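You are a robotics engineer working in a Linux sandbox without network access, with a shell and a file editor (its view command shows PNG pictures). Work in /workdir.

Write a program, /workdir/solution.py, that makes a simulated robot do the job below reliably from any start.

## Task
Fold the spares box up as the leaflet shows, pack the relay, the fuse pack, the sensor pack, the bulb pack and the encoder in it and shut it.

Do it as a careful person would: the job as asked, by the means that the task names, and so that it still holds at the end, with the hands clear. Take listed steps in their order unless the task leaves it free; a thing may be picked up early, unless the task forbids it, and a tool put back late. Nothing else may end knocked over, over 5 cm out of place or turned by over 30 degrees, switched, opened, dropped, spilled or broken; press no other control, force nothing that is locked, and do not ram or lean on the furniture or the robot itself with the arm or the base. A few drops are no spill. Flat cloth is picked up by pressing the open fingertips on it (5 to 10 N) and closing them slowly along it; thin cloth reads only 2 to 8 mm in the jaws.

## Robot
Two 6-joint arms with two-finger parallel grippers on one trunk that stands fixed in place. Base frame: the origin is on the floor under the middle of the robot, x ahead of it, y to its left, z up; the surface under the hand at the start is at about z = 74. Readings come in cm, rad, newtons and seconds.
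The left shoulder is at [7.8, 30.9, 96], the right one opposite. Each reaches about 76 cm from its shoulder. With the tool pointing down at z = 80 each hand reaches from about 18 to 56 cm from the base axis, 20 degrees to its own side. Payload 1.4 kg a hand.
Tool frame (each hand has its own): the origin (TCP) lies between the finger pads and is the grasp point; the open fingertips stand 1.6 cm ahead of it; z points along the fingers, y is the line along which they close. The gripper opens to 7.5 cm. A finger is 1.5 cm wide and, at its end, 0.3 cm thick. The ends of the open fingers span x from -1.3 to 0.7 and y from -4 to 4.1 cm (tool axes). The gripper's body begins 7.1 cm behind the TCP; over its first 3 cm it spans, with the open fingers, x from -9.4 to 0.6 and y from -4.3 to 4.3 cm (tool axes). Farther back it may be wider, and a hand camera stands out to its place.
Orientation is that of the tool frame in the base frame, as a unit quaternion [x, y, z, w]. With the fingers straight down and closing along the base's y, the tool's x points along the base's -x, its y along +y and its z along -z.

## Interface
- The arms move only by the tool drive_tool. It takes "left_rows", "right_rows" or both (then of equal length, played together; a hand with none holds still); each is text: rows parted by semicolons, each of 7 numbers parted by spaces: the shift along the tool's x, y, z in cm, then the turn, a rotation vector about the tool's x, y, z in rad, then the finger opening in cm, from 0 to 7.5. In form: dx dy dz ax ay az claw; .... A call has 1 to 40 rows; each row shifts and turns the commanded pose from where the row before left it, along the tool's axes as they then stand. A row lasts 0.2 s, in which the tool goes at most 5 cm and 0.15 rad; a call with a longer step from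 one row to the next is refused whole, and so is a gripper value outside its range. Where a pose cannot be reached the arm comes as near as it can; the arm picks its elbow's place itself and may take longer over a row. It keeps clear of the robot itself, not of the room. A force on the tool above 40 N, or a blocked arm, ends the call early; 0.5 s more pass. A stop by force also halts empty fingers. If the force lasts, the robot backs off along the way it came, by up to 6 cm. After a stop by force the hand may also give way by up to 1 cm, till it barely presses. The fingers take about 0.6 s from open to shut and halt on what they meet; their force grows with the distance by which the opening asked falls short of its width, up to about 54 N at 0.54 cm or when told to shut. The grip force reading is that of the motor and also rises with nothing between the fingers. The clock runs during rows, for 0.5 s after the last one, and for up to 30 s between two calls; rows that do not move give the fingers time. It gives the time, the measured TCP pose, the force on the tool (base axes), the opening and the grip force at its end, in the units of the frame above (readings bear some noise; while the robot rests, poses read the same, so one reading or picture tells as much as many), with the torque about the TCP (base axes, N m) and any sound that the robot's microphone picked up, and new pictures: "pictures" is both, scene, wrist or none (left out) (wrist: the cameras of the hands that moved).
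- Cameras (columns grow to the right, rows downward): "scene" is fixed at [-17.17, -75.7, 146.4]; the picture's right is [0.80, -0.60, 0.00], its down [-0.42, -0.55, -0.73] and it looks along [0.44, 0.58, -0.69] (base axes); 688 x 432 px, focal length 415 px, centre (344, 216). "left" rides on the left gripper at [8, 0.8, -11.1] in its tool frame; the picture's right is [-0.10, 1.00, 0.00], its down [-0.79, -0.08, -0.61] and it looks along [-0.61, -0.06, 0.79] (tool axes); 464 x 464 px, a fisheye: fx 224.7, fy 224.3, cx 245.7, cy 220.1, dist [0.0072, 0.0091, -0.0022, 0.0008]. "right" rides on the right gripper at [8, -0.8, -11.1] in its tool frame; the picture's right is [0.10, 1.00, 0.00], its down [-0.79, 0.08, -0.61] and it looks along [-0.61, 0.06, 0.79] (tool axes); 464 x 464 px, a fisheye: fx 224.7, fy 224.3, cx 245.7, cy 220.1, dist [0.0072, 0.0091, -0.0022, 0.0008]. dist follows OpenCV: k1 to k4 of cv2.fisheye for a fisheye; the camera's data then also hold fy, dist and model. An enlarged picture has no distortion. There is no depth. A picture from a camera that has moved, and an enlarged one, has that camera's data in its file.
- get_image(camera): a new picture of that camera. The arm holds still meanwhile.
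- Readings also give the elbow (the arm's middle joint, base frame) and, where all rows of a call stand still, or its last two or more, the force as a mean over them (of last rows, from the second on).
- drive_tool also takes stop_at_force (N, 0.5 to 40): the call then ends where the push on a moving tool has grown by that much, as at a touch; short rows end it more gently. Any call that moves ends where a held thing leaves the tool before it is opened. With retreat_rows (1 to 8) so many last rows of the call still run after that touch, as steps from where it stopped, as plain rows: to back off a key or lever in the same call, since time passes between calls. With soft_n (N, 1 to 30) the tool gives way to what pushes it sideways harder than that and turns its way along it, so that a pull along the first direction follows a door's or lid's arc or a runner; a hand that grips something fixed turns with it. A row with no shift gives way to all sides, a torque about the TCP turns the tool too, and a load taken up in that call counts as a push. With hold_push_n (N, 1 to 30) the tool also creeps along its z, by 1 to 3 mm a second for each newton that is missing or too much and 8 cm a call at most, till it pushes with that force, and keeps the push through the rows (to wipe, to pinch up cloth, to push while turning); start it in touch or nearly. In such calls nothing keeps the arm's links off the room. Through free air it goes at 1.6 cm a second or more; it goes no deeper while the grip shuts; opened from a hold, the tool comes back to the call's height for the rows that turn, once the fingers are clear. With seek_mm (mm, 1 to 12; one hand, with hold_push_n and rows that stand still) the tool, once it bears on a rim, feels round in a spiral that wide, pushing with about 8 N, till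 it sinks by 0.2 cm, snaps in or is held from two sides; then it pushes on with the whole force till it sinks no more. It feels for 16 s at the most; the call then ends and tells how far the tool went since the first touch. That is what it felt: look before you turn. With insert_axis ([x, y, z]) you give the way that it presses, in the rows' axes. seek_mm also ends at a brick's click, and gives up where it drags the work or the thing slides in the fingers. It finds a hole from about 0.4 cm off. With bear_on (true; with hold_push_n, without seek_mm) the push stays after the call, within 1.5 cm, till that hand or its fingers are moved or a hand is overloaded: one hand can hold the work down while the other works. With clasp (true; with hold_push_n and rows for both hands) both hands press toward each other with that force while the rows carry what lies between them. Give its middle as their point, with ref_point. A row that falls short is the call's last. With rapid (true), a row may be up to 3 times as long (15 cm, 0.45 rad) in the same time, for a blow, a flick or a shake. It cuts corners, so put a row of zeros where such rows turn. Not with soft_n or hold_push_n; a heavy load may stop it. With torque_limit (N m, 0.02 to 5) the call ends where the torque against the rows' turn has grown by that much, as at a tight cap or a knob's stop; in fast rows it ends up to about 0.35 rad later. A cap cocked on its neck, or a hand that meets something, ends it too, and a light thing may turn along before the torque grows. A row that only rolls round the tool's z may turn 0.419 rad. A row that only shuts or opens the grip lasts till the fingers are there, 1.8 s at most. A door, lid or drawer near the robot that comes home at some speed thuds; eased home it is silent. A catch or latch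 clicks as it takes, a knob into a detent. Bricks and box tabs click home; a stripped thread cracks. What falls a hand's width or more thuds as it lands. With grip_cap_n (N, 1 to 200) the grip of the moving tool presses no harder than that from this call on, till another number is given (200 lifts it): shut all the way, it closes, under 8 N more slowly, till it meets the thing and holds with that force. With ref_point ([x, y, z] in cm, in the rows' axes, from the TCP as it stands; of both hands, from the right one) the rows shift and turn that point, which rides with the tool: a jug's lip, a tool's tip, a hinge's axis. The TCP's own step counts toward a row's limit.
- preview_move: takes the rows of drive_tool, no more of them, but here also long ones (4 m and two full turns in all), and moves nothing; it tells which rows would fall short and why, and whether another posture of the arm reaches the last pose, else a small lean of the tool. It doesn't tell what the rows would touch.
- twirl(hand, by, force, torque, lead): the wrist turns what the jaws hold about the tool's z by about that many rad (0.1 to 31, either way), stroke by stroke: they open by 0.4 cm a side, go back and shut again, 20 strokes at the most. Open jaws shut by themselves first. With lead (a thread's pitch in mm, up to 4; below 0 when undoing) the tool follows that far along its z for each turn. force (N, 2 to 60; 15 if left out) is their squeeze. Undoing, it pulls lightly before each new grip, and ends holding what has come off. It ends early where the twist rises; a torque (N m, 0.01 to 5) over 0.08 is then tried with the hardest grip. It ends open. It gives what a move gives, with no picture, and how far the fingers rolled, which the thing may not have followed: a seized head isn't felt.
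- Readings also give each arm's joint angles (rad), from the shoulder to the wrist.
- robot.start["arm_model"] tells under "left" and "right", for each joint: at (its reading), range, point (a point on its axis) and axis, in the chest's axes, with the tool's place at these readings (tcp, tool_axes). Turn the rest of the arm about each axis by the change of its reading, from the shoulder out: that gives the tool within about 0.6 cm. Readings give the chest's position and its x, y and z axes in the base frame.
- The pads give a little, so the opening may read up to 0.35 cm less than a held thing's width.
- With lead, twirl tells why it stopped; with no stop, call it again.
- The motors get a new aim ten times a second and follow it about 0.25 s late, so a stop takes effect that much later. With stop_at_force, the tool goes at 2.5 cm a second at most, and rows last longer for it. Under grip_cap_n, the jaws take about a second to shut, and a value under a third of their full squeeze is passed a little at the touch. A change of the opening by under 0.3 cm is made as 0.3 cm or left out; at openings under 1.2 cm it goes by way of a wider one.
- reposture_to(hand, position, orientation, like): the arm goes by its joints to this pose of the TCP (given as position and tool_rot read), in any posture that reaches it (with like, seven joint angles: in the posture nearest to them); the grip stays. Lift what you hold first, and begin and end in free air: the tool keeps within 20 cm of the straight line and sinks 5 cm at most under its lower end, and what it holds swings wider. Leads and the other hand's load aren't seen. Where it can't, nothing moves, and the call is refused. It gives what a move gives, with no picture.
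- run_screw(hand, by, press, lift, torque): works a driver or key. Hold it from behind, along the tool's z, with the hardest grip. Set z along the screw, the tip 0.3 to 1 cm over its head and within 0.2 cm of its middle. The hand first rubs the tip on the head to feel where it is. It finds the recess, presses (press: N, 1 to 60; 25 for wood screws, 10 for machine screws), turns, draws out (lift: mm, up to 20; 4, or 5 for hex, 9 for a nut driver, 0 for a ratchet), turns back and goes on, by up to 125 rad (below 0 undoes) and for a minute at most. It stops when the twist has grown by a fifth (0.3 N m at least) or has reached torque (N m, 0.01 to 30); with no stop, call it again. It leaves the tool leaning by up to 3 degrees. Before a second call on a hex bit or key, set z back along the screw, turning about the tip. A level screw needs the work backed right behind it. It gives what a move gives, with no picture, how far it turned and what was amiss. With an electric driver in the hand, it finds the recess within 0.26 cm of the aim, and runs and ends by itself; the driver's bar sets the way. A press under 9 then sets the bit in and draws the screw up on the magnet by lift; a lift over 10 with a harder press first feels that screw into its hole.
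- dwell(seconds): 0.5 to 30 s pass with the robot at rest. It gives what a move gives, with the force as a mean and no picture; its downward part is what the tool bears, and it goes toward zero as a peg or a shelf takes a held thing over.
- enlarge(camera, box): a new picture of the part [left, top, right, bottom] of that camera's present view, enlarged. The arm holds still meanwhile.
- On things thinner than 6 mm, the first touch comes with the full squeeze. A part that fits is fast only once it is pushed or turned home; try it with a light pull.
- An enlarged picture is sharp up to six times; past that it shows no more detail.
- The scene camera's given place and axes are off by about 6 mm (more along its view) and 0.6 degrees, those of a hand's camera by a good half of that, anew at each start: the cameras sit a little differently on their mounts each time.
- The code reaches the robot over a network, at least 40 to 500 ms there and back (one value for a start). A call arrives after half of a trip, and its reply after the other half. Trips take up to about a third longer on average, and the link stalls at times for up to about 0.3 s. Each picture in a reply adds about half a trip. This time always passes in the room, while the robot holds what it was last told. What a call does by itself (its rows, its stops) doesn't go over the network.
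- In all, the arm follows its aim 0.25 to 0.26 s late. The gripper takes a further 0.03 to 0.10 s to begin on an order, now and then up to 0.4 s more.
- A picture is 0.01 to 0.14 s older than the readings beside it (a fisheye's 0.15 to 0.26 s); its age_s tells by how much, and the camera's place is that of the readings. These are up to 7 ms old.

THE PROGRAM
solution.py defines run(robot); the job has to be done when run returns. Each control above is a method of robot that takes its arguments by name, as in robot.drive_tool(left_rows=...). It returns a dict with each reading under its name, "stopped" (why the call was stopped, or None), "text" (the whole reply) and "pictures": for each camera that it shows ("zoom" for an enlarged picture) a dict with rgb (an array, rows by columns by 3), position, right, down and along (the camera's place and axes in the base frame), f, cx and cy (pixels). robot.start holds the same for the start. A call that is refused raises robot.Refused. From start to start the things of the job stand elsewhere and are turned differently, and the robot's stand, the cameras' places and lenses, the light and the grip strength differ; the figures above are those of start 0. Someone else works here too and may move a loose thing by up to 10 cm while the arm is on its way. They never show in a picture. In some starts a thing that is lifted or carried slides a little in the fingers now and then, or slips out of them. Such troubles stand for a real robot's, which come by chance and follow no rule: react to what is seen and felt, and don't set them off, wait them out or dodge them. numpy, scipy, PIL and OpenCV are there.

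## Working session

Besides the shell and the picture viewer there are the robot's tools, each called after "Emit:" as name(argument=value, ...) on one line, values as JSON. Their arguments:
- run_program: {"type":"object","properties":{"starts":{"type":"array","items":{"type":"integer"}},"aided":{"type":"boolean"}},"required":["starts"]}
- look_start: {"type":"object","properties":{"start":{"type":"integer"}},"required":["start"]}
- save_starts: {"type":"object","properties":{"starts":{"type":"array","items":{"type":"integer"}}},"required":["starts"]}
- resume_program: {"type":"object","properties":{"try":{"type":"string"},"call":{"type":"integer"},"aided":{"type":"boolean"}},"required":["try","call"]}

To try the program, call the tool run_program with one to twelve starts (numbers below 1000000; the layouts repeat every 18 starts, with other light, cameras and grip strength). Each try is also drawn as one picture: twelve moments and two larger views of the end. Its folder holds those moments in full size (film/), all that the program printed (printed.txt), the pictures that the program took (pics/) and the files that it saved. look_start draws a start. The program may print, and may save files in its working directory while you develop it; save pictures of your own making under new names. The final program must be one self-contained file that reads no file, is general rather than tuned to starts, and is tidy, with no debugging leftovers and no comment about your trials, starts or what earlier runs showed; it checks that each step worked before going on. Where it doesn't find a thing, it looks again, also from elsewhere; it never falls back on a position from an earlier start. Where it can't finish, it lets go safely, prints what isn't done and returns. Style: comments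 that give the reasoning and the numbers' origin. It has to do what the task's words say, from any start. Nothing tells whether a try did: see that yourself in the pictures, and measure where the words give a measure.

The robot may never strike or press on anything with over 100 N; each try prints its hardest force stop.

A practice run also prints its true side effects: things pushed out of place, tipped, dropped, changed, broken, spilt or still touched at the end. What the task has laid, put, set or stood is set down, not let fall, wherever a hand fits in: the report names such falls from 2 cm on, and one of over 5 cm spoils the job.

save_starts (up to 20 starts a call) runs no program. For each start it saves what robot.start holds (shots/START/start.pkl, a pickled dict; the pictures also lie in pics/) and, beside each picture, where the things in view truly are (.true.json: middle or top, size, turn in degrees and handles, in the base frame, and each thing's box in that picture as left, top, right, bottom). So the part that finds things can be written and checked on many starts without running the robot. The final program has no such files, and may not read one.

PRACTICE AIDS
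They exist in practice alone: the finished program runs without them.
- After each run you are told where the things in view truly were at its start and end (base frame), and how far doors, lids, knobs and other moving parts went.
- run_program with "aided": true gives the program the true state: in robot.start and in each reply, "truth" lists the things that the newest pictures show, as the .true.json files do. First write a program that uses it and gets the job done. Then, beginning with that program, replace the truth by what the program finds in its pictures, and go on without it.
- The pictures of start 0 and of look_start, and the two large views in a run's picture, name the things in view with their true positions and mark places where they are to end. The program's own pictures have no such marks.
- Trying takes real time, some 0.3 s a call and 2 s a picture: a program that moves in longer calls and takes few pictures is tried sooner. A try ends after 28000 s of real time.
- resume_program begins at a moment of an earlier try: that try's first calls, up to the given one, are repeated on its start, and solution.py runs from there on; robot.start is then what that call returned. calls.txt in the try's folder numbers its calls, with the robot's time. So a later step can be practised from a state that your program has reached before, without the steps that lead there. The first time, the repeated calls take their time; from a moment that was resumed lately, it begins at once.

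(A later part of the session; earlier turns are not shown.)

```bash
cd /workdir && sed -n 240,480p src/j_job.py
```

```text
    def shove(self, way, first, last, stride, most, tries=4):
        """Pushes along the way's path against a crease. The arm yields by about 1 cm for every 2 N, so it goes by
        strides, and after each the push is corrected, by `most` N at most, for what the fingertip is off. Returns the
        angle that the tip has got to."""
        hands, h, base = self.hands, way.hand, self.box.base
        tips = apply(base @ way.path, way.points)
        goal, reached, forward, aside = first, first, 0.0, np.zeros(3)
        for _ in range(3 * (last - first) // stride + tries):
            part = np.r_[goal + 3:min(reached + stride, last):3, max(goal, min(reached + stride, last))]
            goal, ahead = part[-1], rotate(base, way.ahead[part])
            push = rotate(base, way.pushes[part]) + forward * ahead + aside
            if hands.follow(h, base @ way.path[part], way.claws[part], (push, way.points[part]), step=1.5):
                raise Failed("the %s hand was stopped at the %s" % (h, way.name))
            tip = apply(hands.pose(h), way.points[goal])
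            reached = max(reached, norm(tips[:goal + 1] - tip).argmin())
            lag, off = (tips[goal] - tip) @ ahead[-1], tips[reached] - tip
            off -= off @ ahead[-1] * ahead[-1]
            forward, aside = np.clip(forward + 1.2 * lag, -5, most), np.clip(aside + off, -4, 4)
            print("    goal %.0f at %.0f lag %.1f off" % (way.angles[goal], way.angles[reached], lag), (tip - tips[goal]) @ base[:3, :3], "fw %.1f op %.1f g%.0f" % (forward, hands.opening(h), hands.now[h + "_gripper_force"]))  # dbg
            if goal == last and lag < .3:
                break
        return way.angles[reached]

    def get_under(self, way):
        """Gets a fingertip under a panel's raised edge."""
        h, base = way.hand, self.box.base
        self.hands.settle(h, base @ raised(way.poses[1], .7), within=.25)
        self.hands.follow(h, base @ way.poses[1], still=1)
        self.hands.follow(h, base @ way.path[0], way.claws[0], (rotate(base, way.pushes[0]), way.points[0]), step=1.5, still=1)
        if way.name == "front": self.tell(way, "under")  # dbg

    def push_up(self, way, first, last):
        """Pushes a wall up by the panel beyond it, along this part of the way's path."""
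        base, rise = self.box.base, np.r_[first:last:3, last]
        if self.hands.follow(way.hand, base @ way.path[rise], way.claws[rise], (rotate(base, way.pushes[rise]), TIP), step=1.5):
            raise Failed("the %s hand was stopped at the %s wall" % (way.hand, way.name))
        self.tell(way, "up")  # dbg

    # ------------------------------------------------------------------------------------------------ walls and ears
    def pin(self, way, force, tilt, opening, claw=None, on=-1, **options):
        """Tilts and closes the hand while its inner finger pins the card where it is. The push bears on the point
        `on`, from -1 at the inner finger to 1 at the outer one."""
        tilt, opening = np.broadcast_arrays(np.atleast_1d(tilt), opening)
        # With both tips down the push is shared; it passes to the inner one as the outer one rises.
        point = way.finger(opening, np.interp(tilt, [-2, 3], [-.6, -1]) + on + 1)
        return self.hands.follow(way.hand, self.box.base @ way.at(tilt, opening, -way.inset, -.4), opening if claw is None else claw,
                                 (-force * Z, point), step=1.2, **options)

    def lift(self, way, force):
        """A flap that lies too flat to get behind is taken up by friction: the outer pad presses on its edge with 12 N,
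        and the hand tilts and closes so that the pad follows the edge's arc."""
        hands, length, angle = self.hands, way.length, way.angle
        touch = way.inset + length * cos(angle)
        for force in force * np.array([.92, .8, .7]):      # the pad's first touch jolts the force toward the robot's limit
            if not (self.pin(way, force, way.level, touch + .1, still=1) or self.pin(way, force, way.level, touch, touch - 1, still=3, grip_cap_n=12)):
                break
        self.tell(way, "edge %.2f" % touch)  # dbg
        inset = np.clip(hands.opening(way.hand) + .1 - length * cos(angle), way.inset - .6, way.inset + .6)
        a = np.arange(angle + 4, 80, 4)
        x, z, up = length * cos(a) + inset, length * sin(a) - CARD / 2, length * sin(angle) - CARD / 2
        opening = np.sqrt(x * x + z * z - up * up)
        tilt = atan(z, x) - atan(up, opening)
        return self.pin(way, force, tilt[tilt < way.tilt], opening[tilt < way.tilt], opening[tilt < way.tilt] - .9)

    def hook(self, way, force, last):
        """The outer finger closes on a raised flap till it stands, then climbs its back and bends it over to `last`."""
        a, level = np.linspace(80, last, 10), np.arange(OPEN, way.inset + .9, -.5)
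        r = np.interp(a, [80, 130], [1, min(way.length - 1.3, (way.inset * sin(way.tilt) - .1) / sin(140 - way.tilt))])
        x, z = r * cos(a) + CARD * sin(a) + way.inset, r * sin(a) - CARD * cos(a) - CARD / 2
        tilt, opening = np.minimum(np.r_[0 * level, atan(z, x)], way.tilt), np.r_[level, np.maximum(np.hypot(x, z), 1.3)]
        return self.pin(way, force, tilt, opening, on=np.interp(np.r_[0 * level, a], [135, 165], [-1, -.55]), grip_cap_n=15, still=1)

    def fold(self, goals, stations=(-5, -2.5, 0, 2.5, 5), tilts=(49, 42, 35, 28)):
        """Folds flaps up, pass by pass. `goals` has for each the angle that it is to stay at, and the one that it is
        bent to. A flap that falls short again and again is bent farther each time, and in the end may stay a little lower."""
        hands, short, least = self.hands, Counter(), {name: goal[0] for name, goal in goals.items()}
        creases = {name: "top,inner" if name == "top" else name for name in goals}
        todo = lambda: [n for n in goals if self.box[creases[n]] < least[n]]
        ranges = lambda name: {creases[name]: (0, 30 if name == "top" else 95)}
        review = lambda name: self.inspect(ranges(name), eye=(0, 20 * ("flap" in goals), 27))

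        def once():
            way, _ = self.plan(lambda: [way for n in todo() for way in combinations(
                Fold, self.box, name=[n], station=[s * (.6 if "wing" in n else 1) for s in stations], tilt=tilts, **Astride.CHOICES)])
            h, hooks, (enough, last) = way.hand, way.angle >= way.HOOKS, goals[way.name]
            self.approach(way)
            hands.settle(h, self.box.base @ way.at(-2, OPEN, -way.inset, 1), within=.15)
            force = self.bear(h, self.box.base @ way.at(way.level, OPEN, -way.inset, -.4), way.finger(OPEN, -.6), way.force)
            stopped = self.hook(way, force, last + 4 * min(short[way.name], 2)) if hooks else self.lift(way, force)
            if stopped:
                hands.play(h, hands.aim[h], OPEN, still=2)
            else:
                self.tell(way, "bent")  # dbg
                hands.wait(SETTING if hooks or way.name == "top" else 3)
            # The hand opens with a light hold on the card, and rises straight off it so as not to drag it along.
            along = rotate(inv(self.box.base @ way.frame), hands.pose(h)[:3, 2])
            tilt = atan(along[0], -along[2])
            if not stopped:
                self.pin(way, 10, tilt, np.linspace(hands.opening(h), OPEN, 4)[1:])
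            away = [*way.at([tilt, tilt, tilt, tilt / 2], OPEN, -way.inset, [.15, 1.5, 3, 7]), way.poses[-1] if hooks else way.at(-2, OPEN, -way.inset, 7)]
            hands.follow(h, self.box.base @ away, OPEN)
            self.look(h, ranges(way.name), 3) or review(way.name)
            short[way.name] += enough - 14 < way.angle
            least[way.name] = enough - 2 * np.clip(short[way.name] - 1, 0, 3)
            if way.name not in todo():
                least[way.name] = enough - 6       # from now on only a knock counts, not the scatter of the pictures
            elif self.box[way.creases] < way.angle + 2:
                raise Failed("the %s does not stay up" % way.name)

        # Work on one flap may knock another down, so they are all looked at again at the end.
        for names in ([], goals if len(goals) > 1 else []):
            for name in names:
                review(name)
            self.until(lambda: not todo(), once, lambda: review(self.tried[1] if self.tried[0] == "Fold" else todo()[0]), 12)

    def pins(self, spots, force):
        return combinations(Press, self.hands.arm, self.box.base, force, spot=spots, **Press.CHOICES)

    def fold_ears(self):
        hands, todo = self.hands, lambda: [n for n in EARS if self.box[n] < 73]
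        # The box is pinned by its base, or by a panel that still lies flat.
        spots = [(x, y, CARD / 2) for x in (-4, 0, 4) for y in (-4, 0, 4)] + [(0, y, CARD / 2) for y in (-10.5, 10.5, 17)]

        def once():
            way, holder = self.both(lambda: combinations(Poke, self.box, name=todo(), **Poke.CHOICES), lambda: self.pins(spots, 18))
            h, base, back = way.hand, self.box.base, np.flatnonzero(way.angles >= 63)[::-3]
            hands.settle(h, base @ way.path[0])
            self.shove(way, 0, len(way.path) - 1, 12, 8)
            hands.wait(SETTING)
            hands.follow(h, base @ way.path[back], push=(rotate(base, way.pushes[back]) * np.linspace(.6, 0, len(back))[:, None], END), step=2)
            hands.follow(h, base @ way.poses[-1])
            self.let_go(holder)
            hands.box = self.box.bent({way.name: 82})
            self.inspect({way.name: (0, 95), NAMES[PARENT[NAMES.index(way.name)]]: (60, 93)})
            if way.name in todo():
                raise Failed("the %s does not stay in" % way.name)

        self.until(lambda: not todo(), once, lambda: self.inspect({n: (0, 95) for n in todo()}), 8)

    # ------------------------------------------------------------------------------------------------ the front
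    def straighten(self, name):
        """A crease's friction holds a side or a wing anywhere within some 7 degrees; a pinch takes it to the right end."""
        ways = self.planner.grips([name]) if name in SIDES else combinations(Nudge, self.box, name=[name], station=[-2, 0, 2], **Astride.CHOICES)
        found = self.planner.choose(ways, [], self.box.base[None], litter=self.hands.litter())
        if found:
            print("straighten", found.way.key)  # dbg
            self.approach(found.way)
            self.grasp(found.way)
            self.hands.follow(found.way.hand, self.box.base @ found.way.poses[-1], step=1.5, still=1)
            self.let_go(found.way)
            self.hands.box = self.box.bent({name: min(self.box[name] + 4, 89)})

    def rock(self, way):
        """The tabs meet the base 20 degrees early. Tilted outward, the inner pad draws the wall up and over. Upright
        again, so that it does not jam, a light grip then slides to the wall's foot and drags the tabs into their slots."""
        hands, h, base = self.hands, way.hand, self.box.base

        def squeeze(tilt, height, down, grip):
            hands.follow(h, base @ way.at(tilt, 0, -.34, height), 0, (3 * base[:3, 1] - down * Z, TIP), step=2, still=3, grip_cap_n=grip)
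            self.tell(way, "squeeze %d %.1f %d %d" % (tilt, height, down, grip))  # dbg
            if hands.opening(h) < .3:
                raise Failed("the front wall is not between the fingers")

        for stage in ((-8, 1.6, 0, 200), (0, 1.6, 0, 200), (0, .5, 20, 10), (0, .5, 20, 6), (0, .5, 14, 40), (8, .5, 14, 40)):
            if hands.clicks < 2:
                squeeze(*stage)
        squeeze(0, .8, 0, 20)
        hands.follow(h, hands.pose(h), 5, still=3)
        hands.follow(h, raised(hands.pose(h), 9), grip_cap_n=200)

    def roll(self):
        """The front ears stop the front wall at upright only if a side wall stands true, so the other hand grips one.
        But an ear that stands out a little over the flat wall would lock it by friction. So till the wall is 18 degrees
        short of upright, that hand leans its side out, which lifts the ear's tip to where the wall can push it in."""
        hands = self.hands
        tilts = [-50] if self.box["front"] < 20 else [-50, -42, -34]       # only a flat hand gets under a low edge
        choices = (lambda: combinations(Roll, self.box, station=[-2, 0, 2], tilt=tilts, **Astride.CHOICES),
                   lambda: self.planner.grips(force=18.0, sway=11))
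        self.plan(*choices)
        for name in SIDES:
            if self.box[name] < 82:
                self.straighten(name)
        way, holder = self.both(*choices)
        hands.clicks, steep = 0, max(way.bent - 6, 0)
        hands.follow(holder.hand, self.box.base @ holder.poses[3], push=(-holder.force * Z, TIP), step=1.2)
        self.tell(holder, "swayed")  # dbg
        self.get_under(way)
        self.push_up(way, 0, steep)
        hands.follow(holder.hand, self.box.base @ holder.poses[2], push=(-holder.force * Z, TIP), step=1.2)
        self.tell(holder, "righted")  # dbg
        self.push_up(way, steep, way.bent)
        if apply(inv(self.box.base) @ hands.pose(way.hand), way.points[way.bent])[1] < apply(way.path, way.points)[way.bent, 1] - 1:
            raise Failed("the front wall does not come up")
        if self.shove(way, way.bent, len(way.path) - 7, 7, 12) < 145:
            raise Failed("the inner wall does not go down")
        self.rock(way)
        self.let_go(holder)

    def seat(self):
        """Presses on the rolled wall's top till its tabs click home."""
        hands = self.hands
        way, _ = self.both(lambda: combinations(Seat, hand=HANDS, station=[-4, 0, 4], sign=[1, -1], lean=[-20, 0, 20]), list)
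        hands.settle(way.hand, self.box.base @ raised(way.poses[1], 1), within=.2)
        for force in (8, 16, 24):
            if hands.clicks < 2:
                hands.follow(way.hand, [self.box.base @ raised(way.poses[1], -.3)] * 2, push=(-force * Z, TIP), step=1.2)
        self.let_go(way)

    def close_front(self):
        hands, presses = self.hands, []
        rolled = dict.fromkeys(FRONT[:3] + SIDES + EARS[2:], 90)
        review = lambda: self.inspect({"front": (0, 72), "top,inner": (0, 66)}, rolled, (0, -8, 26))

        def once():
            if self.box["front"] < 80:
                if self.box["front"] + self.box["top,inner"] < 19:     # a slight bend lets a finger under the strip's edge
                    self.fold({"top": (23, 0)}, (-1, 0, 1), (49, 42))
                self.roll()
            elif len(presses) % 2 == 0:
                way, _ = self.both(lambda: combinations(Hold, name=["front"], station=[-2, 0, 2], force=[18.0], **Astride.CHOICES), list)
                presses.append(way)
                self.grasp(way)
                self.rock(way)
            else:
                presses.append(self.seat())
                self.planner.spurned.append(self.tried)
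            review()
            if self.box["front"] < 80:
                raise Failed("the front wall springs open")

        self.until(lambda: self.box["front"] >= 80 and (hands.clicks >= 2 or len(presses) > 5), once, review, 8)

    # ------------------------------------------------------------------------------------------------ the items
    def carry(self, item, way, turned, goal, boxed=False):
        """Takes the item up and sets it down at `goal`, which moves along with the box if `boxed`."""
        hands, h, self.tried = self.hands, way.hand, way.key
        print("carry", item.name, way.key, item.T[:2, 3], "->", goal[:2, 3])  # dbg
        before = item.T
        hands.park(OTHER[h])
        self.hover(way, before @ turned)
```

```bash
cd /workdir && cat tools/m.sh; tools/m.sh 052_start13 "Roll" 'Rbe|Lbe' | cut -c1-220 | head -90
```

```text
#!/bin/bash
# m.sh RUN [from-pattern] [names to drop]
sed -n "/${2:-.}/,\$p" /workdir/runs/$1/log.txt | sed -E "s/ at \[[^)]*\)//; s/\([0-9., -]*\)//; s/(${3:-zzz})=[-0-9/?]*//g; s/; the commanded pose.*//; s/ \(the readings are.*//; s/stopped in //; s/cpu0\.[0-9]//; s/ +/ /g" | grep -v -E "SOUND|\^\^|^ File |^Traceback" | cut -c1-220
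 plan: here None there 4.6 ('Roll', 2, -50, 'left', 1, 0)
draw ('Hold', 'right side', 'right', 3, -1, 0, 0.0, 2.2, np.int64, 0) [ 38. -12.5] -166
 look[346 949s] r ok d [0.21 0.09 0.04] -0.1 top=23/30 inner=14/3? Rside=86/84 Rfe=95/96 Lside=79/78? Lfe=85/85 
 look[355 965s] r ok d [0.18 0.1 0.08] 0.3 top=23/30 inner=14/3? Rside=89/84 Rfe=95/96 Lside=79/78? Lfe=86/85 
('Roll', 2, -50, 'left', 1, 0) ('Hold', 'right side', 'right', 3, 1, -36, 18.0, 2.2, np.int64, 11) cost 3.7
straighten ('Hold', 'left side', 'right', 3, 1, 0, 0.0, 2.2, np.int64, 0)
 look[357 970s] r ok d [-0.09 -0.17 -0.12] -0.3 top=23/30 inner=14/3? Rside=88/84? Rfe=95/96 Lside=79/78 Lfe=85/85 
('Roll', 2, -50, 'left', 1, 0) ('Hold', 'right side', 'right', 3, 1, -36, 18.0, 2.2, np.int64, 11) cost 3.8
 look[368 994s] r ok d [0.14 0.63 0.02] 1.6 top=24/30 inner=14/3 Rside=88/84 Rfe=95/96 Lside=83/86? Lfe=86/85 
 look[374 1004s] l ok d [ 0.13 -1.96 -0.01] -0.2 top=25/30 inner=15/3 Rside=90/90 Rfe=96/96 Lside=84/86? Lfe=86/85 
 swayed: in [0.4 1.38 2.28] out [0.58 1.37 2.25] tilt -10.7 op 0.18 g52 F [ 1 -8 21]
 under: in [8.79 0.32 1.73] out [8.79 0.32 1.73] tilt -51.0 op 0.00 g36 F [-1 3 4]
 up: in [2.06 0.39 6.07] out [5.74 0.49 1.77] tilt -49.5 op 5.66 g0 F [0 6 2]
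 righted: in [-0.14 1.1 2.3 ] out [0.04 1.09 2.3 ] tilt -0.9 op 0.18 g52 F [-3 -6 19]
 up: in [0.12 0.31 6.05] out [2.94 0.41 3.02] tilt -47.1 op 4.14 g2 F [-2 8 2]
 FAILED the front wall does not come up
 look[391 1038s] r ok d [0.03 0.57 0.02] -1.9 front=24/19 top=24/46 inner=25/3 Rside=87/84 Rfe=95/96 Lside=85/86 Lfe=85/85 cpu2.5
('Roll', -2, -50, 'left', 1, -15) ('Hold', 'right side', 'right', 3, 1, -36, 18.0, 2.2, np.int64, 11) cost 4.4
('Roll', -2, -50, 'left', 1, -15) ('Hold', 'right side', 'right', 3, 1, -36, 18.0, 2.2, np.int64, 11) cost 4.4
 look[395 1050s] r ok d [-0.43 0.24 -0.04] 0.1 front=23/19 top=24/46 inner=25/3 Rside=86/84 Rfe=95/96 Lside=86/86? Lfe=85/85 
 look[400 1058s] l ok d [ 0.72 -0.58 -0.1 ] -0.5 front=22/19 top=23/46 inner=25/3 Rside=88/91 Rfe=95/96 Lside=88/86? Lfe=85/85 
 swayed: in [0.62 0.64 1.99] out [0.84 0.65 1.95] tilt -10.4 op 0.22 g52 F [ 2 -4 19]
 under: in [5.31 0. 4.14] out [ 5.85 -0.03 3.43] tilt -52.7 op 0.89 g0 F [-1 3 3]
 up: in [0.89 0.18 6.15] out [4.28 0.17 2.18] tilt -49.5 op 5.22 g0 F [-4 8 3]
 righted: in [0.02 0.47 2.15] out [0.24 0.47 2.15] tilt -0.9 op 0.22 g52 F [-3 -4 16]
 up: in [-1.32 0.09 6.16] out [1.5 0.05 3.16] tilt -46.9 op 4.11 g0 F [-3 5 2]
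 goal 70 at 70 lag -0.7 off [-0.02 -0.14 -0.84] fw -0.9 op 3.5 g0
 goal 91 at 91 lag -0.5 off [ 0.05 0.14 -0.51] fw -1.5 op 3.0 g2
 goal 113 at 113 lag -0.1 off [ 0.04 0.49 -0.34] fw -1.7 op 2.6 g4
 goal 134 at 128 lag 1.0 off [-0.03 0.73 0.64] fw -0.5 op 2.9 g0
 goal 149 at 131 lag 1.3 off [-0.08 0.73 1.33] fw 1.1 op 2.7 g6
 goal 153 at 134 lag 1.3 off [-0.01 0.71 1.34] fw 2.6 op 2.5 g9
 goal 156 at 134 lag 1.1 off [-0.1 0.61 1.34] fw 3.9 op 2.4 g8
 goal 156 at 134 lag 1.0 off [-0.05 0.49 1.28] fw 5.1 op 2.4 g8
 goal 156 at 137 lag 0.7 off [-0.01 0.27 1.16] fw 6.0 op 2.4 g7
 goal 159 at 137 lag 0.6 off [-0.02 0.23 1.12] fw 6.7 op 2.2 g6
 [420] STOP row 1 (left hand): the held thing left the tool
 goal 159 at 159 lag -0.1 off [-0.03 -0.23 0.26] fw 6.6 op 2.1 g3
 goal 162 at 162 lag 0.0 off [ 0.12 -0.02 0.06] fw 6.6 op 2.1 g2
 squeeze -8 1.6 0 200: in [-1.67 0.02 2.66] out [-0.57 -0.01 2.51] tilt -8.6 op 1.11 g52 F [ 4 -3 6]
 squeeze 0 1.6 0 200: in [-1.61 0.03 2.51] out [-0.57 0.01 2.47] tilt -2.5 op 1.04 g49 F [-5 10 3]
 squeeze 0 0.5 20 10: in [-1.57 0.33 0.75] out [-0.39 0.32 0.72] tilt -1.4 op 1.18 g12 F [ 1 2 21]
 squeeze 0 0.5 20 6: in [-1.7 0.33 -0.11] out [-0.41 0.32 -0.14] tilt -1.4 op 1.29 g5 F [ 3 0 19]
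 squeeze 0 0.5 14 40: in [-1.42 0.28 -0.07] out [-0.49 0.27 -0.09] tilt -1.5 op 0.93 g39 F [ 1 2 12]
 squeeze 8 0.5 14 40: in [-1.32 0.23 -0.07] out [-0.36 0.23 0.01] tilt 5.0 op 0.96 g41 F [-4 14 13]
 squeeze 0 0.8 0 20: in [-1.46 0.06 0.3 ] out [-0.57 0.04 0.29] tilt -0.5 op 0.89 g16 F [ 4 -4 -1]
 look[439 1130s] l ok d [0.08 0.45 0.06] -1.4 front=91/90 top=90/78 inner=90/101 Rside=91/90 Rfe=90/90 Lside=90/89 Lfe=90/90 cpu2.0
('Hold', 'front', 2, 18.0, 'right', 1, 0) None cost 0.8
 look[442 1142s] r ok d [-0.07 -0.01 0.01] 0.1 front=91/90 top=90/78 inner=90/101 Rside=90/90 Rfe=90/90 Lside=91/89 Lfe=90/90 
 squeeze -8 1.6 0 200: in [-1.71 0.07 2.04] out [-0.87 0.07 1.9 ] tilt -9.4 op 0.85 g52 F [-1 -1 3]
 squeeze 0 1.6 0 200: in [-1.9 -0.05 1.95] out [-1.05 -0.05 1.89] tilt -3.8 op 0.85 g53 F [2 3 4]
 [449] heard: click, click
 squeeze 0 0.5 20 10: in [-2.36 0.01 -0.15] out [-1.44 0.01 -0.22] tilt -4.2 op 0.93 g9 F [-3 0 18]
 squeeze 0 0.8 0 20: in [-2.29 0.31 0.43] out [-1.4 0.31 0.37] tilt -3.9 op 0.89 g20 F [-5 -3 0]
 look[454 1165s] r ok d [0.17 1.31 0.05] 0.0 front=90/89 top=90/84 inner=90/95 Rside=91/90 Rfe=90/90 Lside=91/89 Lfe=90/90 cpu1.9
CK 454 s4 1165s
 cpu 27
ALL DONE
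END 1176s
```

```bash
cd /workdir && cat dev3/hooks.py; cat src/f_hands.py
```

```text
# ======================================================================== development hooks
import pickle, glob, os, time, traceback, builtins
np.set_printoptions(precision=2, suppress=True, linewidth=220)
_LOG=open('log.txt','w',buffering=1)
def print(*a,**k): builtins.print(*a,**k,file=_LOG)
SHORT={'front wall':'front','wall top':'top','inner wall':'inner','back wall':'back','lid flap':'flap','left lid wing':'left wing','right lid wing':'right wing'}
ABBR=lambda n:n.replace('right ','R').replace('left ','L').replace('front ear','fe').replace('back ear','be')
class Spy:
    """counts the calls, keeps the truth"""
    def __init__(s, robot):
        s.ff=None; s._r=robot; s.start=robot.start; s.Refused=robot.Refused; s.n=0; s.truth={}; s.fresh={}; s.t=0; s.lastpic=-1; s.note(robot.start)
    def note(s, r):
        s.t=r.get('time_s',s.t)
        if r.get('pictures'): s.lastpic=s.n
        if r.get('truth'):
            s.fresh={t['name']:t for t in r['truth']}; s.truth.update(s.fresh)
        for l in r.get('text','').split('\n'):
            if l and not re.match(r'(left_|right_|(left|right) joints allow|stops so far|time_s|chest|picture|truth|stopped)',l): print('   [%d] %s'%(s.n,l[:170]))
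        if r.get('stopped'): print('   [%d] STOP %s'%(s.n,r['stopped'][:170]),s.ff,r.get('left_force'),r.get('right_force'))
        s.ff=(r.get('left_force'),r.get('right_force'))
    def __getattr__(s, k):
        f=getattr(s._r,k)
        def g(**kw):
            r=f(**kw); s.n+=1; s.note(r); return r
        return g
    def angles(s, fresh=True):
        return {SHORT.get(n[11:],n[11:]):t['now'] for n,t in (s.fresh if fresh else s.truth).items() if n.startswith('spares box ') and 'now' in t}
    def base(s):
        t=s.truth.get('spares box'); return t and (*t['centre'],t['yaw'],t['tilt'])
    def item(s, item):
        t=s.truth.get(item.name)
        return 'at %s %.0f true %s'%(item.T[:2,3].round(1),heading(item.T),t and (*t['centre'],t['yaw'],t.get('tilt'),'' if item.name in s.fresh else 'old'))
    def say(s, tag=''):
        print('  T[%d %.0fs] %s'%(s.n,s.t,tag), s.base(), ' '.join('%s=%.0f'%(ABBR(n),a) for n,a in s.angles().items() if abs(a)>.7))
def plain(o):
    if isinstance(o,(Hands,Arm,Room,Box,Job,Item,Planner)): return ('#obj',type(o).__name__,plain({k:v for k,v in o.__dict__.items() if not(k=='robot' or k=='hands' and isinstance(o,Planner))}))
    if isinstance(o,View): return None
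    if isinstance(o,Counter): return o
    if isinstance(o,dict): return {k:plain(v) for k,v in o.items() if k not in('pictures','truth')}
    if isinstance(o,list): return [plain(v) for v in o]
    return o
def save(job, tag):
    H=job.hands;spy=H.robot
    pickle.dump((spy.n,spy.t,tag,H.now['left_joint angles'],H.now['right_joint angles'],spy.truth,plain(job)),open('ck_%d_%s.pkl'%(spy.n,tag),'wb'))
    print('CK',spy.n,tag,'%.0fs'%spy.t)
def build(o):
    if isinstance(o,tuple) and len(o)==3 and isinstance(o[0],str) and o[0]=='#obj':
        x=object.__new__(globals()[o[1]]); x.__dict__.update(build(o[2])); return x
    if isinstance(o,Counter): return o
    if isinstance(o,dict): return {k:build(v) for k,v in o.items()}
    if isinstance(o,list): return [build(v) for v in o]
    return o
def revive(c,spy):
    job=build(c[6]);job.hands.robot=spy;job.planner.hands=job.hands;job.tried=(None,)
    return job
def restore(spy):
    st=spy.start; best=None
    for f in sorted(glob.glob('/workdir/runs/*/ck_*_s[0-9].pkl'),reverse=True)[:900]:
        c=pickle.load(open(f,'rb'))
        d=abs(c[1]-st['time_s'])*.01+norm(np.array(c[3])-st['left_joint angles'])+norm(np.array(c[4])-st['right_joint angles'])
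        if best is None or d<best[0]: best=(d,f,c)
    d,f,c=best; print('restored',f,'%.3f'%d)
    job=revive(c,spy);job.hands.now.update(st); spy.n=c[0]; spy.truth={**c[5],**spy.truth}
    return job,int(c[2][1:])
def room_picture(H,name):
    r=H.room;im=np.zeros(GRID.shape,np.uint8);im[r.inland>0]=(160,90,60);im[r.things]=(0,200,0);im[r.to_tall==0]=(255,255,255)
    for P,col in ((H.box.cloud(),(0,200,255)),(H.litter(),(0,0,255))):
        c=np.clip(np.round((P[:,:2]-CORNER)/CELL).astype(int),0,[219,319]);im[c[:,0],c[:,1]]=col
    if name: cv2.imwrite(name,im[::-1,::-1])
    return im[::-1,::-1]
def _tell(s,way,tag):
    H=s.hands;h=way.hand;spy=H.robot;op=H.opening(h)
    M=inv(s.box.base@way.frame)@H.pose(h)
    print('     %s: in'%tag,apply(M,way.finger(op,-1)),'out',apply(M,way.finger(op,1)),'tilt %.1f op %.2f g%.0f'%(atan(M[0,2],-M[2,2]),op,H.now[h+'_gripper_force']),'F',np.round(H.now[h+'_force']).astype(int))
    if way.name=='back' and spy.start.get('truth'):
        H.call('get_image',camera='scene');spy.say()
Job.tell=_tell
_look=Job.look
def look(s,h,ranges={},slack=1.5,rival=None,sure=True):
    before=s.box;spy=s.hands.robot;t0=time.process_time()
    ok=_look(s,h,ranges,slack,rival,sure);H=s.hands;b=s.box;t=spy.angles(False)
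    pickle.dump(dict(pic=dict(H.now['pictures'][h]),T=H.arm[h].camera(H.joints(h)),base=before.base,angles=before.angles,ranges=ranges,slack=slack,rival=rival,truth=t,fresh=spy.angles(),tbase=spy.base(),after=(b.base,b.angles),
        balls=[H.arm[k].balls(H.joints(k),H.opening(k)) for k in HANDS],h=h),open('look_%03d.pkl'%spy.n,'wb'))
    D=inv(before.base)@b.base
    print('  look[%d %.0fs]'%(spy.n,spy.t),h[0],'ok' if ok else 'BAD','d',D[:3,3],'%.1f'%heading(D),'at',b.base[:2,3].round(1),'%.0f'%heading(b.base),'true',spy.base(),' '.join('%s=%.0f/%s'%(ABBR(n),b[n],'%.0f'%t[n]+('' if n in spy.angles() else '?') if n in t else '?') for n in NAMES if abs(b[n])>1 or abs(t.get(n,0))>1),'cpu%.1f'%(time.process_time()-t0))
    return ok
Job.look=look
def begin(robot):
    spy=Spy(robot)
    if robot.start['time_s']>0: return restore(spy)
    return Job(spy),0
def proceed(job,first,last=99):
    for k,(name,step) in list(enumerate(job.steps()))[first:last]:
        print('=====',name);t0=time.process_time()
        step()
        if k==0:
            room_picture(job.hands,'room.png')
            for i in job.hands.loose: print('  ',i.name,job.hands.robot.item(i))
        save(job,'s%d'%(k+1));print('   cpu %.0f'%(time.process_time()-t0))
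LAST=99
def run(robot):
    job,k=begin(robot)
    try:
        proceed(job,k,LAST);print('ALL DONE');builtins.print('ALL DONE',job.hands.clicks)
    except Exception as e: print(traceback.format_exc()[-1500:]);builtins.print('FAILED',repr(e))
    try: job.hands.retire()
    except Exception as e: print(traceback.format_exc()[-1500:])
    print('END %.0fs'%job.hands.robot.t)


# ---------------------------------------------------------------------------------------------------- moving
# Where an idle hand waits (joint angles): folded up high on its own side, pointing down and away from the work.
PARKED = {"left": np.array([.5, -.2, 1.7, 1.2, 0, 0]), "right": np.array([-.9, -.2, 1.7, 1.2, 0, 0])}
NOTHING = np.zeros((0, 3))


class Hands:
    """Drives the arms, by aims for their joints, and keeps them off the room, the box, the items and each other."""

    def __init__(self, robot):
        self.robot, self.now = robot, dict(robot.start)
        self.arm = {h: Arm(robot.start, h) for h in HANDS}
        self.aim = {h: self.joints(h) for h in HANDS}
        self.claw = {h: OPEN for h in HANDS}
        self.bias = {h: np.zeros(6) for h in HANDS}      # how far the joints rest short of their aims
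        self.adrift = set(HANDS)                         # hands whose aim is known only roughly, as after a stop
        self.room = self.box = self.carrier = None       # `carrier` is the hand that has an item, if one has
        self.loose, self.clicks = [], 0                  # the items that lie about, and the clicks heard

    def call(self, name, **arguments):
        try:
            self.now.update(getattr(self.robot, name)(**arguments))
        except self.robot.Refused as refusal:
            raise Failed("the robot refused a move (%s)" % refusal) from None
        self.clicks += self.now["text"].count("click")

    def joints(self, h):
        return self.arm[h].joints(self.now[h + "_joint angles"])

    def pose(self, h):
        return self.arm[h].true_pose(self.joints(h))

    def opening(self, h):
        return self.now[h + "_opening"]

    def litter(self, but=None):
        return np.vstack([NOTHING] + [item.cloud() for item in self.loose if item is not but])

    def play(self, h, postures, claws=None, lead=0, step=4.0, still=0, repairs=8, pictures="none", **options):
        """Goes through the postures, with the aim `lead` beyond each, by at most `step` cm a row, and stays for `still`
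        rows more. Returns why the robot stopped short, if it did."""
        arm, aims = self.arm[h], np.reshape(postures + lead, (-1, 6))
        claws = np.broadcast_to(np.clip(self.claw[h] if claws is None else claws, 0, OPEN), len(aims))
        path = [np.r_[self.aim[h], self.claw[h]]]
        for goal in np.c_[np.clip(aims, arm.low + .02, arm.high - .02), claws]:
            T = arm.read_pose(np.linspace(path[-1], goal, 11)[:, :6])
            D = inv(T[:-1]) @ T[1:]
            count = 10 * max(norm(D[:, :3, 3]).max() / step, norm(rotvec(D[:, :3, :3])).max() / min(.14, step * .06))
            path += list(np.linspace(path[-1], goal, int(count) + 2)[1:])
        path = np.array(path + path[-1:] * still)
        for first in range(0, len(path) - 1, 40):
            part = path[first:first + 41]
            T = arm.read_pose(part[:, :6])
            D = inv(T[:-1]) @ T[1:]
            rows = ";".join(" ".join("%.6f" % v for v in row) for row in np.c_[D[:, :3, 3], rotvec(D[:, :3, :3]), part[1:, 6]])
            self.call("drive_tool", **{h + "_rows": rows}, **options, pictures=pictures if first + 41 >= len(path) else "none")
            self.aim[h], self.claw[h], why = part[-1, :6], part[-1, 6], self.now["stopped"]
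            if why:
                row = re.search(r"row (\d+)", why)
                rest = path[first + min(int(row[1]) if row else 40, len(part) - 1):]
                self.stopped(h, rest[0, 6], repairs)
                # The robot also stops whenever card that pressed on the pads comes free, as it does in folding.
                if "held thing" in why and self.carrier != h and repairs:
                    return self.play(h, rest[:, :6], rest[:, 6], step=step, repairs=repairs - 1, pictures=pictures, **options)
                return why
            if "out of reach" in self.now["text"]:
                self.aim[h] = self.joints(h) + np.broadcast_to(lead, aims.shape)[-1]
                self.adrift.add(h)
                return "out of reach"
        return None

    def stopped(self, h, claw, repairs):
        """After a stop the robot aims both hands where they stand, so one that holds the box down needs its push anew."""
        other, aim = OTHER[h], self.aim[OTHER[h]]
        self.aim, self.claw[h], self.adrift = {k: self.joints(k) for k in HANDS}, claw, set(HANDS)
        if repairs and norm(aim - self.aim[other]) > .1:
            self.play(other, aim, step=1.2, repairs=0)

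    def follow(self, h, poses, claws=None, push=None, **options):
        """Goes through true tool poses. `push` is (force, point of the tool) for the hand to bear on something."""
        q = self.arm[h].solve(np.asarray(poses))
        return self.play(h, q, claws, self.bias[h] + (self.arm[h].give(q, *push) if push else 0), **options)

    def settle(self, h, T, claw=None, within=.25, **options):
        """Goes straight to T in free air, and aims off by what sag and friction leave, till the fingertips are there."""
        here = self.pose(h)
        stopped = self.follow(h, blend(here, T, np.linspace(0, 1, int(norm(T[:3, 3] - here[:3, 3]) / 2.5) + 2)[1:]), claw, **options)
        for _ in range(2):
            if stopped or norm(apply(self.pose(h), TIP) - apply(T, TIP)) < within:
                break
            self.bias[h] = np.clip(self.bias[h] + self.arm[h].solve(T) - self.joints(h), -.06, .06)
            stopped = self.follow(h, T)
        if stopped:
            raise Failed("the %s hand did not get to the work (%s)" % (h, stopped))

    def resync(self, h):
        """Rows are steps from the robot's own aim, so in free air that aim is set anew wherever it may differ from ours."""
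        if h in self.adrift:
            aim = self.joints(h)
            try:
                self.call("reposture_to", hand=h, position=self.now[h + "_position"], orientation=self.now[h + "_tool_rot"],
                          like=self.now[h + "_joint angles"])
            except Failed:                 # refused right beside the robot's own body; the rough aim will do to get away
                return
            self.aim[h] = aim
            self.adrift.discard(h)

    def wait(self, seconds):
        self.call("dwell", seconds=seconds)

    def clearance(self, h, q, opening, cloud, other=None, tips=True):
        """The least gap (cm) between the arm at each posture and the table, the room, `cloud` and the other arm at the
        posture `other`. Without `tips`, the fingers' ends may touch the table."""
        c, r = self.arm[h].balls(q, opening)
        counts = np.where(tips | (np.arange(len(r)) >= TIPS), 0, np.inf)
        gap = np.minimum(self.room.gap(c), c[..., 2] - TABLE + counts)
        if len(cloud):
            gap = np.minimum(gap, cKDTree(cloud).query(c, distance_upper_bound=15)[0])
        if other is not None:
            c2, r2 = self.arm[OTHER[h]].balls(other, self.claw[OTHER[h]])
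            gap = np.minimum(gap, (cdist(c.reshape(-1, 3), c2) - r2).min(-1).reshape(gap.shape) - 1)
        return (gap - r).min(-1)

    def route(self, h, goal, claw):
        """A way through the joints' space, straight if that is free, else by way of two postures; and whether it will do."""
        arm, start, cloud = self.arm[h], self.joints(h), np.vstack([self.box.cloud(), self.litter()])
        gap = lambda q: self.clearance(h, q, max(claw, self.opening(h)), cloud, self.joints(OTHER[h]))
        ends, tips = gap(np.array([start, goal])), apply(arm.read_pose(np.array([start, goal])), TIP)
        length = lambda a, b: norm((a - b) * [2, 2, 1.5, 1, 1, .5])

        def short(a, b):
            # Near its ends a way can't be freer than they are; from there it should gain room quickly, up to 3 cm,
            # or 5 cm for an item, which stands out of the fingers.
            q = np.linspace(a, b, 24)
            wanted = (ends + .2 * norm(apply(arm.read_pose(q), TIP)[..., None, :] - tips)).min(-1)
            return np.maximum(np.minimum(wanted, 5 if self.carrier == h else 3) - gap(q) - .3, 0).max(0)

        if ends[1] < -.5 or not short(start, goal):
            return [goal], ends[1] >= -.5
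        # The postures to choose from: those straight over the two ends, and some drawn by lot round them and between.
        over = arm.solve(np.array([raised(arm.true_pose(q), up) for q in (start, goal) for up in (0, 4, 9, 15)]))
        seeds = np.vstack([over, np.linspace(over[2], over[6], 5), [np.r_[q[0], PARKED[h][1:5], q[5]] for q in (start, goal)]])
        via = np.vstack([seeds, *(seeds + np.random.default_rng(0).normal(size=(10, *seeds.shape)) * [.2, .2, .3, .3, .2, .3])])
        via = np.clip(via, np.r_[arm.low[:2], .5, arm.low[3:]] + .08, arm.high - .08)
        first, last = short(start + 0 * via, via), short(via, goal + 0 * via)
        total = (length(start, via) + 6 * first)[:, None] + length(via[:, None], via) + (length(via, goal) + 6 * last)
        for ranks in np.split(np.argsort(total, axis=None)[:2000], [40, 300]):
            i, j = np.unravel_index(ranks, total.shape)
            between = short(via[i], via[j])
            k = (total[i, j] + 6 * between).argmin()
            worst = max(first[i[k]], between[k], last[j[k]])
            if between[k] < .5:
                break
        if worst >= 1.7: print("    route", h, "worst %.1f" % worst, ends, start, goal, self.joints(OTHER[h]))  # dbg
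        return [via[i[k]], via[j[k]], goal], worst < 1.7

    def travel(self, h, goal, claw=None, alone=False, **options):
        """Takes the hand through free air to these joint angles. Unless `alone`, the other hand may be sent away."""
        claw = self.claw[h] if claw is None else claw
        if claw < self.claw[h] - 3:        # fingers that are to be shut need less room on the way, too
            self.play(h, self.aim[h], claw)
        for _ in range(2):
            self.resync(h)
            way, free = self.route(h, goal, claw)
            if not free and not alone:
                self.park(OTHER[h], alone=True)
                way, free = self.route(h, goal, claw)
            if not free:
                raise Failed("there is no free way for the %s hand" % h)
            if self.play(h, np.array(way), claw, self.bias[h], step=4.8, **options) not in (None, "out of reach"):
                raise Failed("the %s hand was stopped on its way" % h)
            if norm(self.joints(h) - goal) < .15:
                return
            self.adrift.add(h)
        raise Failed("the %s hand did not get to its place" % h)

    def park(self, h, alone=False):
        if norm(self.joints(h) - PARKED[h]) > .2:
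            self.travel(h, PARKED[h], alone=alone)

    def withdraw(self):
        """From wherever a step broke off, each hand stops pushing, sets down what it carries, lets go and draws back."""
        for h in HANDS:
            if self.carrier == h and self.opening(h) > 1:
                T = self.pose(h)
                self.follow(h, raised(T, TABLE + .6 - apply(T, TIP)[2]), step=1, stop_at_force=10)
            # The box may not be where it is thought to be, so a hand that is low or has a grip counts as near it, too.
            near = self.clearance(h, self.joints(h), self.opening(h), np.vstack([self.box.cloud(), self.litter()])) < 1.5
            if near or apply(self.pose(h), TIP)[2] < TABLE + 12 or self.opening(h) > self.claw[h] + .1:
                self.play(h, self.joints(h), lead=self.bias[h], step=2)
                self.play(h, self.aim[h], self.opening(h) + 2.5, still=2)
                back = self.pose(h) @ pose(p=-3 * Z)
                q = self.arm[h].solve(np.array([raised(back, up) for up in (0, 4, 8)]))
                self.play(h, np.vstack([self.joints(h), q[self.arm[h].room(q) > -5]]), lead=self.bias[h], step=2)
        self.carrier = None

    def retire(self):
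        """Leaves both hands empty and, as far as they can get there, parked."""
        for move in (self.withdraw, lambda: self.park("left"), lambda: self.park("right")) if self.room else ():
            try:
                move()
            except Failed as failure:
                print("The hands may not be clear: %s." % failure)

    def picture(self, camera):
        """A hand's picture is up to 0.26 s older than the readings, so it is taken after a row of rest."""
        if camera in HANDS:
            self.play(camera, self.aim[camera], pictures="wrist")
        if camera not in HANDS or self.now["stopped"]:
            self.call("get_image", camera=camera)
        picture = self.now["pictures"][camera]
        balls = [self.arm[h].balls(self.joints(h), self.opening(h)) for h in HANDS]
        return View(picture, self.arm[camera].camera(self.joints(camera)) if camera in HANDS else camera_pose(picture),
                    np.vstack([c for c, _ in balls]), np.concatenate([r + (.5 if h == camera else 2) for h, (_, r) in zip(HANDS, balls)]))

    def viewpoints(self, h, points, near, far, count=4000):
        """Postures at which the hand's camera is `near` to `far` cm from these points, and how well it sees each:
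        1 above the fingertips, 0.4 lower down, where the fingers hide half of the picture, 0 outside it."""
        arm, random = self.arm[h], np.random.default_rng(0)
        along = unit(np.c_[random.uniform(-1.3, 1.3, (count, 2)), -np.ones(count)])
        R = frame(along, random.normal(size=(count, 3)))
        eye = points.mean(0) - along * random.uniform(near, far, (count, 1))
        q = arm.solve(pose(R @ turn(X, -random.uniform(8, 30, count)), eye) @ inv(arm.mount))
        q = q[arm.room(q) > 10]
        q = q[self.clearance(h, q, OPEN, self.box.cloud(), PARKED[OTHER[h]]) > 5] if len(q) else q
        d = unit(apply(inv(arm.camera(q))[:, None], points))
        return q, ((abs(d[..., :2]).max(-1) < sin(50)) & (d[..., 2] > .4) & (d[..., 1] < .35)) * np.where(d[..., 1] < -.17, 1, .4)

    def vantage(self, points, eye, used=()):
        """Takes a camera to where it sees the points from near `eye`, but not from where it has been `used` already.
        Returns its hand."""
        choices = []
        for h in HANDS:
            q, shown = self.viewpoints(h, points, 20, 38)
            eyes = self.arm[h].camera(q)[:, :3, 3]
            cost = norm(eyes - eye) / 5 + 10 * (1 - shown.mean(1)) + .5 * norm(q - self.joints(h)) + sum(5 * (norm(eyes - e) < 9) for e in used)
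            choices += [(cost.min(), h, q[cost.argmin()])] if len(q) else []
        if not choices:
            return None
        _, h, q = min(choices, key=lambda choice: choice[0])
        self.park(OTHER[h])
        self.travel(h, q, OPEN)
        return h
```

```bash
cd /workdir && grep -E "look\[(357|368|374|391|395|400)" runs/052_start13/log.txt | cut -c1-260; cat tools/rolls2.py; cd tools && python rolls2.py 050 1
```

```text
  look[357 970s] r ok d [-0.09 -0.17 -0.12] -0.3 at [ 37.9 -12.5] -166 true (38.7, -12.6, 74.2, -166.0, 0) top=23/30 inner=14/3? Rside=88/84? Rfe=95/96 Rbe=95/91 Lside=79/78 Lfe=85/85 Lbe=87/86 cpu0.4
  look[368 994s] r ok d [0.14 0.63 0.02] 1.6 at [ 37.9 -13.1] -164 true (38.7, -12.6, 74.1, -166.0, 0) top=24/30 inner=14/3 Rside=88/84 Rfe=95/96 Rbe=95/91 Lside=83/86? Lfe=86/85 Lbe=87/86? cpu0.3
  look[374 1004s] l ok d [ 0.13 -1.96 -0.01] -0.2 at [ 37.3 -11.2] -165 true (38.5, -12.4, 74.2, -165.0, 0) top=25/30 inner=15/3 Rside=90/90 Rfe=96/96 Rbe=95/91 Lside=84/86? Lfe=86/85 Lbe=87/86? cpu0.4
  look[391 1038s] r ok d [0.03 0.57 0.02] -1.9 at [ 37.4 -11.8] -167 true (38.4, -11.7, 74.1, -167.0, 0) front=24/19 top=24/46 inner=25/3 Rside=87/84 Rfe=95/96 Rbe=95/91 Lside=85/86 Lfe=85/85 Lbe=87/86 cpu2.5
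  look[395 1050s] r ok d [-0.43  0.24 -0.04] 0.1 at [ 37.9 -11.9] -166 true (38.4, -11.7, 74.1, -167.0, 0) front=23/19 top=24/46 inner=25/3 Rside=86/84 Rfe=95/96 Rbe=94/91 Lside=86/86? Lfe=85/85 Lbe=87/86? cpu0.3
  look[400 1058s] l ok d [ 0.72 -0.58 -0.1 ] -0.5 at [ 37.  -11.5] -167 true (37.9, -11.8, 74.2, -167.0, 0) front=22/19 top=23/46 inner=25/3 Rside=88/91 Rfe=95/96 Rbe=94/91 Lside=88/86? Lfe=85/85 Lbe=87/86 cpu0.4
import re,sys,glob
for f in sorted(glob.glob('/workdir/runs/%s_start*/log.txt'%sys.argv[1])):
    L=open(f).read().split('\n');n=0
    for i,l in enumerate(L):
        if l.strip().startswith('swayed') or (sys.argv[1]=='049' and l.strip().startswith('under')):
            n+=1
            if n>int(sys.argv[2]): break
            way=[x for x in L[:i] if x.startswith("('Roll")][-1];look=[x for x in L[:i] if 'look[' in x][-1]
            after=next((j for j in range(i,len(L)) if 'look[' in L[j] and ' ok ' in L[j]),len(L)-1)
            g=lambda s:' '.join(re.findall(r'(?:front|top|inner|Rfe|Lfe|Rside|Lside)=[-\d]+/[-\d]+',s)).replace('side','s')
            print(f.split('/')[-2],re.sub(r"[' ]|18.0|2.2|Hold|Roll|cost.*",'',way),g(look))
            print('      ',' '.join(re.sub(r' +',' ',x[:x.index('out')].strip()).replace(': in','') for x in L[i:after] if re.match(r' +(under|up):',x)),'| sq',[re.search(r'op (\S+)',x)[1] for x in L[i:after] if 'squeeze' in x],'clicks',sum(x.count('click') for x in L[i:after]),'->',g(L[after]).split('Rs')[0],[x[10:40] for x in L[i:after+2] if 'FAILED' in x])
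050_start1 (,2,-50,left,1,-30)(,leftside,right,3,1,0,,,11) top=11/19 inner=12/6 Rs=84/82 Rfe=85/85 Ls=82/90 Lfe=85/85
       under [8.81 0.2 1.36] up [ 1.48 -0.19 8.29] up [-1.96 -0.04 9.07] | sq ['1.16', '1.16', '1.35', '1.35', '0.86', '0.99', '0.89'] clicks 0 -> front=92/90 top=90/77 inner=90/102  []
050_start12 (,2,-50,left,1,0)(,rightside,right,3,1,-36,,,11) top=19/28 inner=14/3 Rs=90/91 Rfe=91/91 Ls=83/82 Lfe=87/87
       under [8.63 0.21 1.45] up [1.39 0.94 7.44] up [-1.74 0.54 7.64] | sq ['1.10', '1.03', '0.91', '0.91'] clicks 2 -> front=90/89 top=90/88 inner=90/91  []
050_start13 (,2,-50,left,1,0)(,rightside,right,3,1,-36,,,11) top=12/5 inner=18/26 Rs=87/91 Rfe=96/96 Ls=86/86 Lfe=85/85
       under [8.35 0.05 1.47] up [0.93 0.2 7.91] up [-2.18 0.11 8.42] | sq ['1.07', '0.85', '0.85', '0.85', '0.81', '1.00', '0.85'] clicks 0 -> front=52/52 top=46/33 inner=65/74  ['the front wall springs open']
050_start14 (,2,-50,left,1,-30)(,leftside,right,3,1,0,,,11) top=24/28 inner=15/5 Rs=83/84 Rfe=83/83 Ls=84/90 Lfe=94/64
       under [8.09 1.03 1.47] up [0.36 0.33 8.31] up [-2.76 0.48 8.56] | sq ['0.00'] clicks 0 -> front=1/0 top=18/28 inner=18/5  ['the front wall is not between ']
050_start15 (,0,-50,left,1,-30)(,leftside,right,3,-1,24,,,11) top=18/13 inner=30/38 Rs=83/82 Rfe=94/92 Ls=83/90 Lfe=94/93
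       under [7.31 0.44 2.45] up [ 1.42 -0.26 7.58] up [-0.18 -0.46 6.5 ] | sq [] clicks 0 -> front=-2/0 top=29/14 inner=36/46  ['the front wall does not come u']
050_start16 (,-2,-50,left,1,-15)(,rightside,right,3,1,-36,,,11) top=14/23 inner=10/1 Rs=81/91 Rfe=85/84 Ls=83/82 Lfe=89/88
       under [ 8.4 -0.01 1.64] up [1.18 0.03 8.16] up [-2.26 0.03 9.01] | sq ['0.58', '0.51', '0.26'] clicks 0 -> front=51/50 top=15/21 inner=11/3  ['the front wall is not between ']
050_start17 (,-2,-50,left,1,-30)(,leftside,right,3,-1,36,,,11) top=20/21 inner=13/11 Rs=81/84 Rfe=94/89 Ls=86/90 Lfe=84/84
       under [8.08 0.55 1.54] up [1. 0. 8.34] up [-2.25 0.06 8.29] | sq ['1.07', '1.07', '1.33', '1.44', '0.93', '0.93', '0.89'] clicks 0 -> front=90/90 top=90/78 inner=90/101  []
050_start23 (,-2,-50,left,1,-30)(,leftside,right,3,-1,36,,,11) top=17/23 inner=8/2 Rs=80/82 Rfe=92/92 Ls=82/89 Lfe=87/86
       under [8.26 0.64 0.87] up [ 1.64 -0.13 8.12] up [-1.76 0.13 8.19] | sq ['1.12', '1.12', '1.52', '1.62', '1.09', '1.06', '0.89'] clicks 0 -> front=90/90 top=90/77 inner=90/102  []
050_start27 (,2,-50,left,1,0)(,rightside,right,3,1,-36,,,11) top=15/26 inner=13/2 Rs=84/91 Rfe=90/91 Ls=82/82 Lfe=87/88
       under [8.8 0.39 1.81] up [1.37 0.6 8.52] up [-1.58 0.56 8.75] | sq ['1.09', '0.92', '1.02', '1.05', '0.85', '0.99', '0.88'] clicks 0 -> front=89/90 top=90/74 inner=90/105  []
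050_start3 (,-2,-50,left,1,-30)(,leftside,right,3,-1,36,,,11) top=13/24 inner=17/4 Rs=79/81 Rfe=93/87 Ls=88/90 Lfe=81/80
       under [8.23 1.2 1.45] up [1.29 0.12 8. ] up [-1.65 0.36 8.08] | sq ['1.29', '1.28', '1.55', '1.77', '1.43', '1.43', '1.21'] clicks 0 -> front=73/52 top=47/46 inner=37/60  ['the front wall springs open']
050_start6 (,-2,-50,left,1,-30)(,leftside,right,3,-1,36,,,11) top=19/26 inner=13/6 Rs=81/82 Rfe=88/90 Ls=88/90 Lfe=88/88
       under [8.02 1.14 1.4 ] up [1.24 0.37 7.76] up [-1.9 0.56 7.82] | sq ['1.16', '1.09', '1.39', '1.35', '0.92', '0.99', '0.89'] clicks 0 -> front=90/90 top=90/78 inner=90/101  []
```

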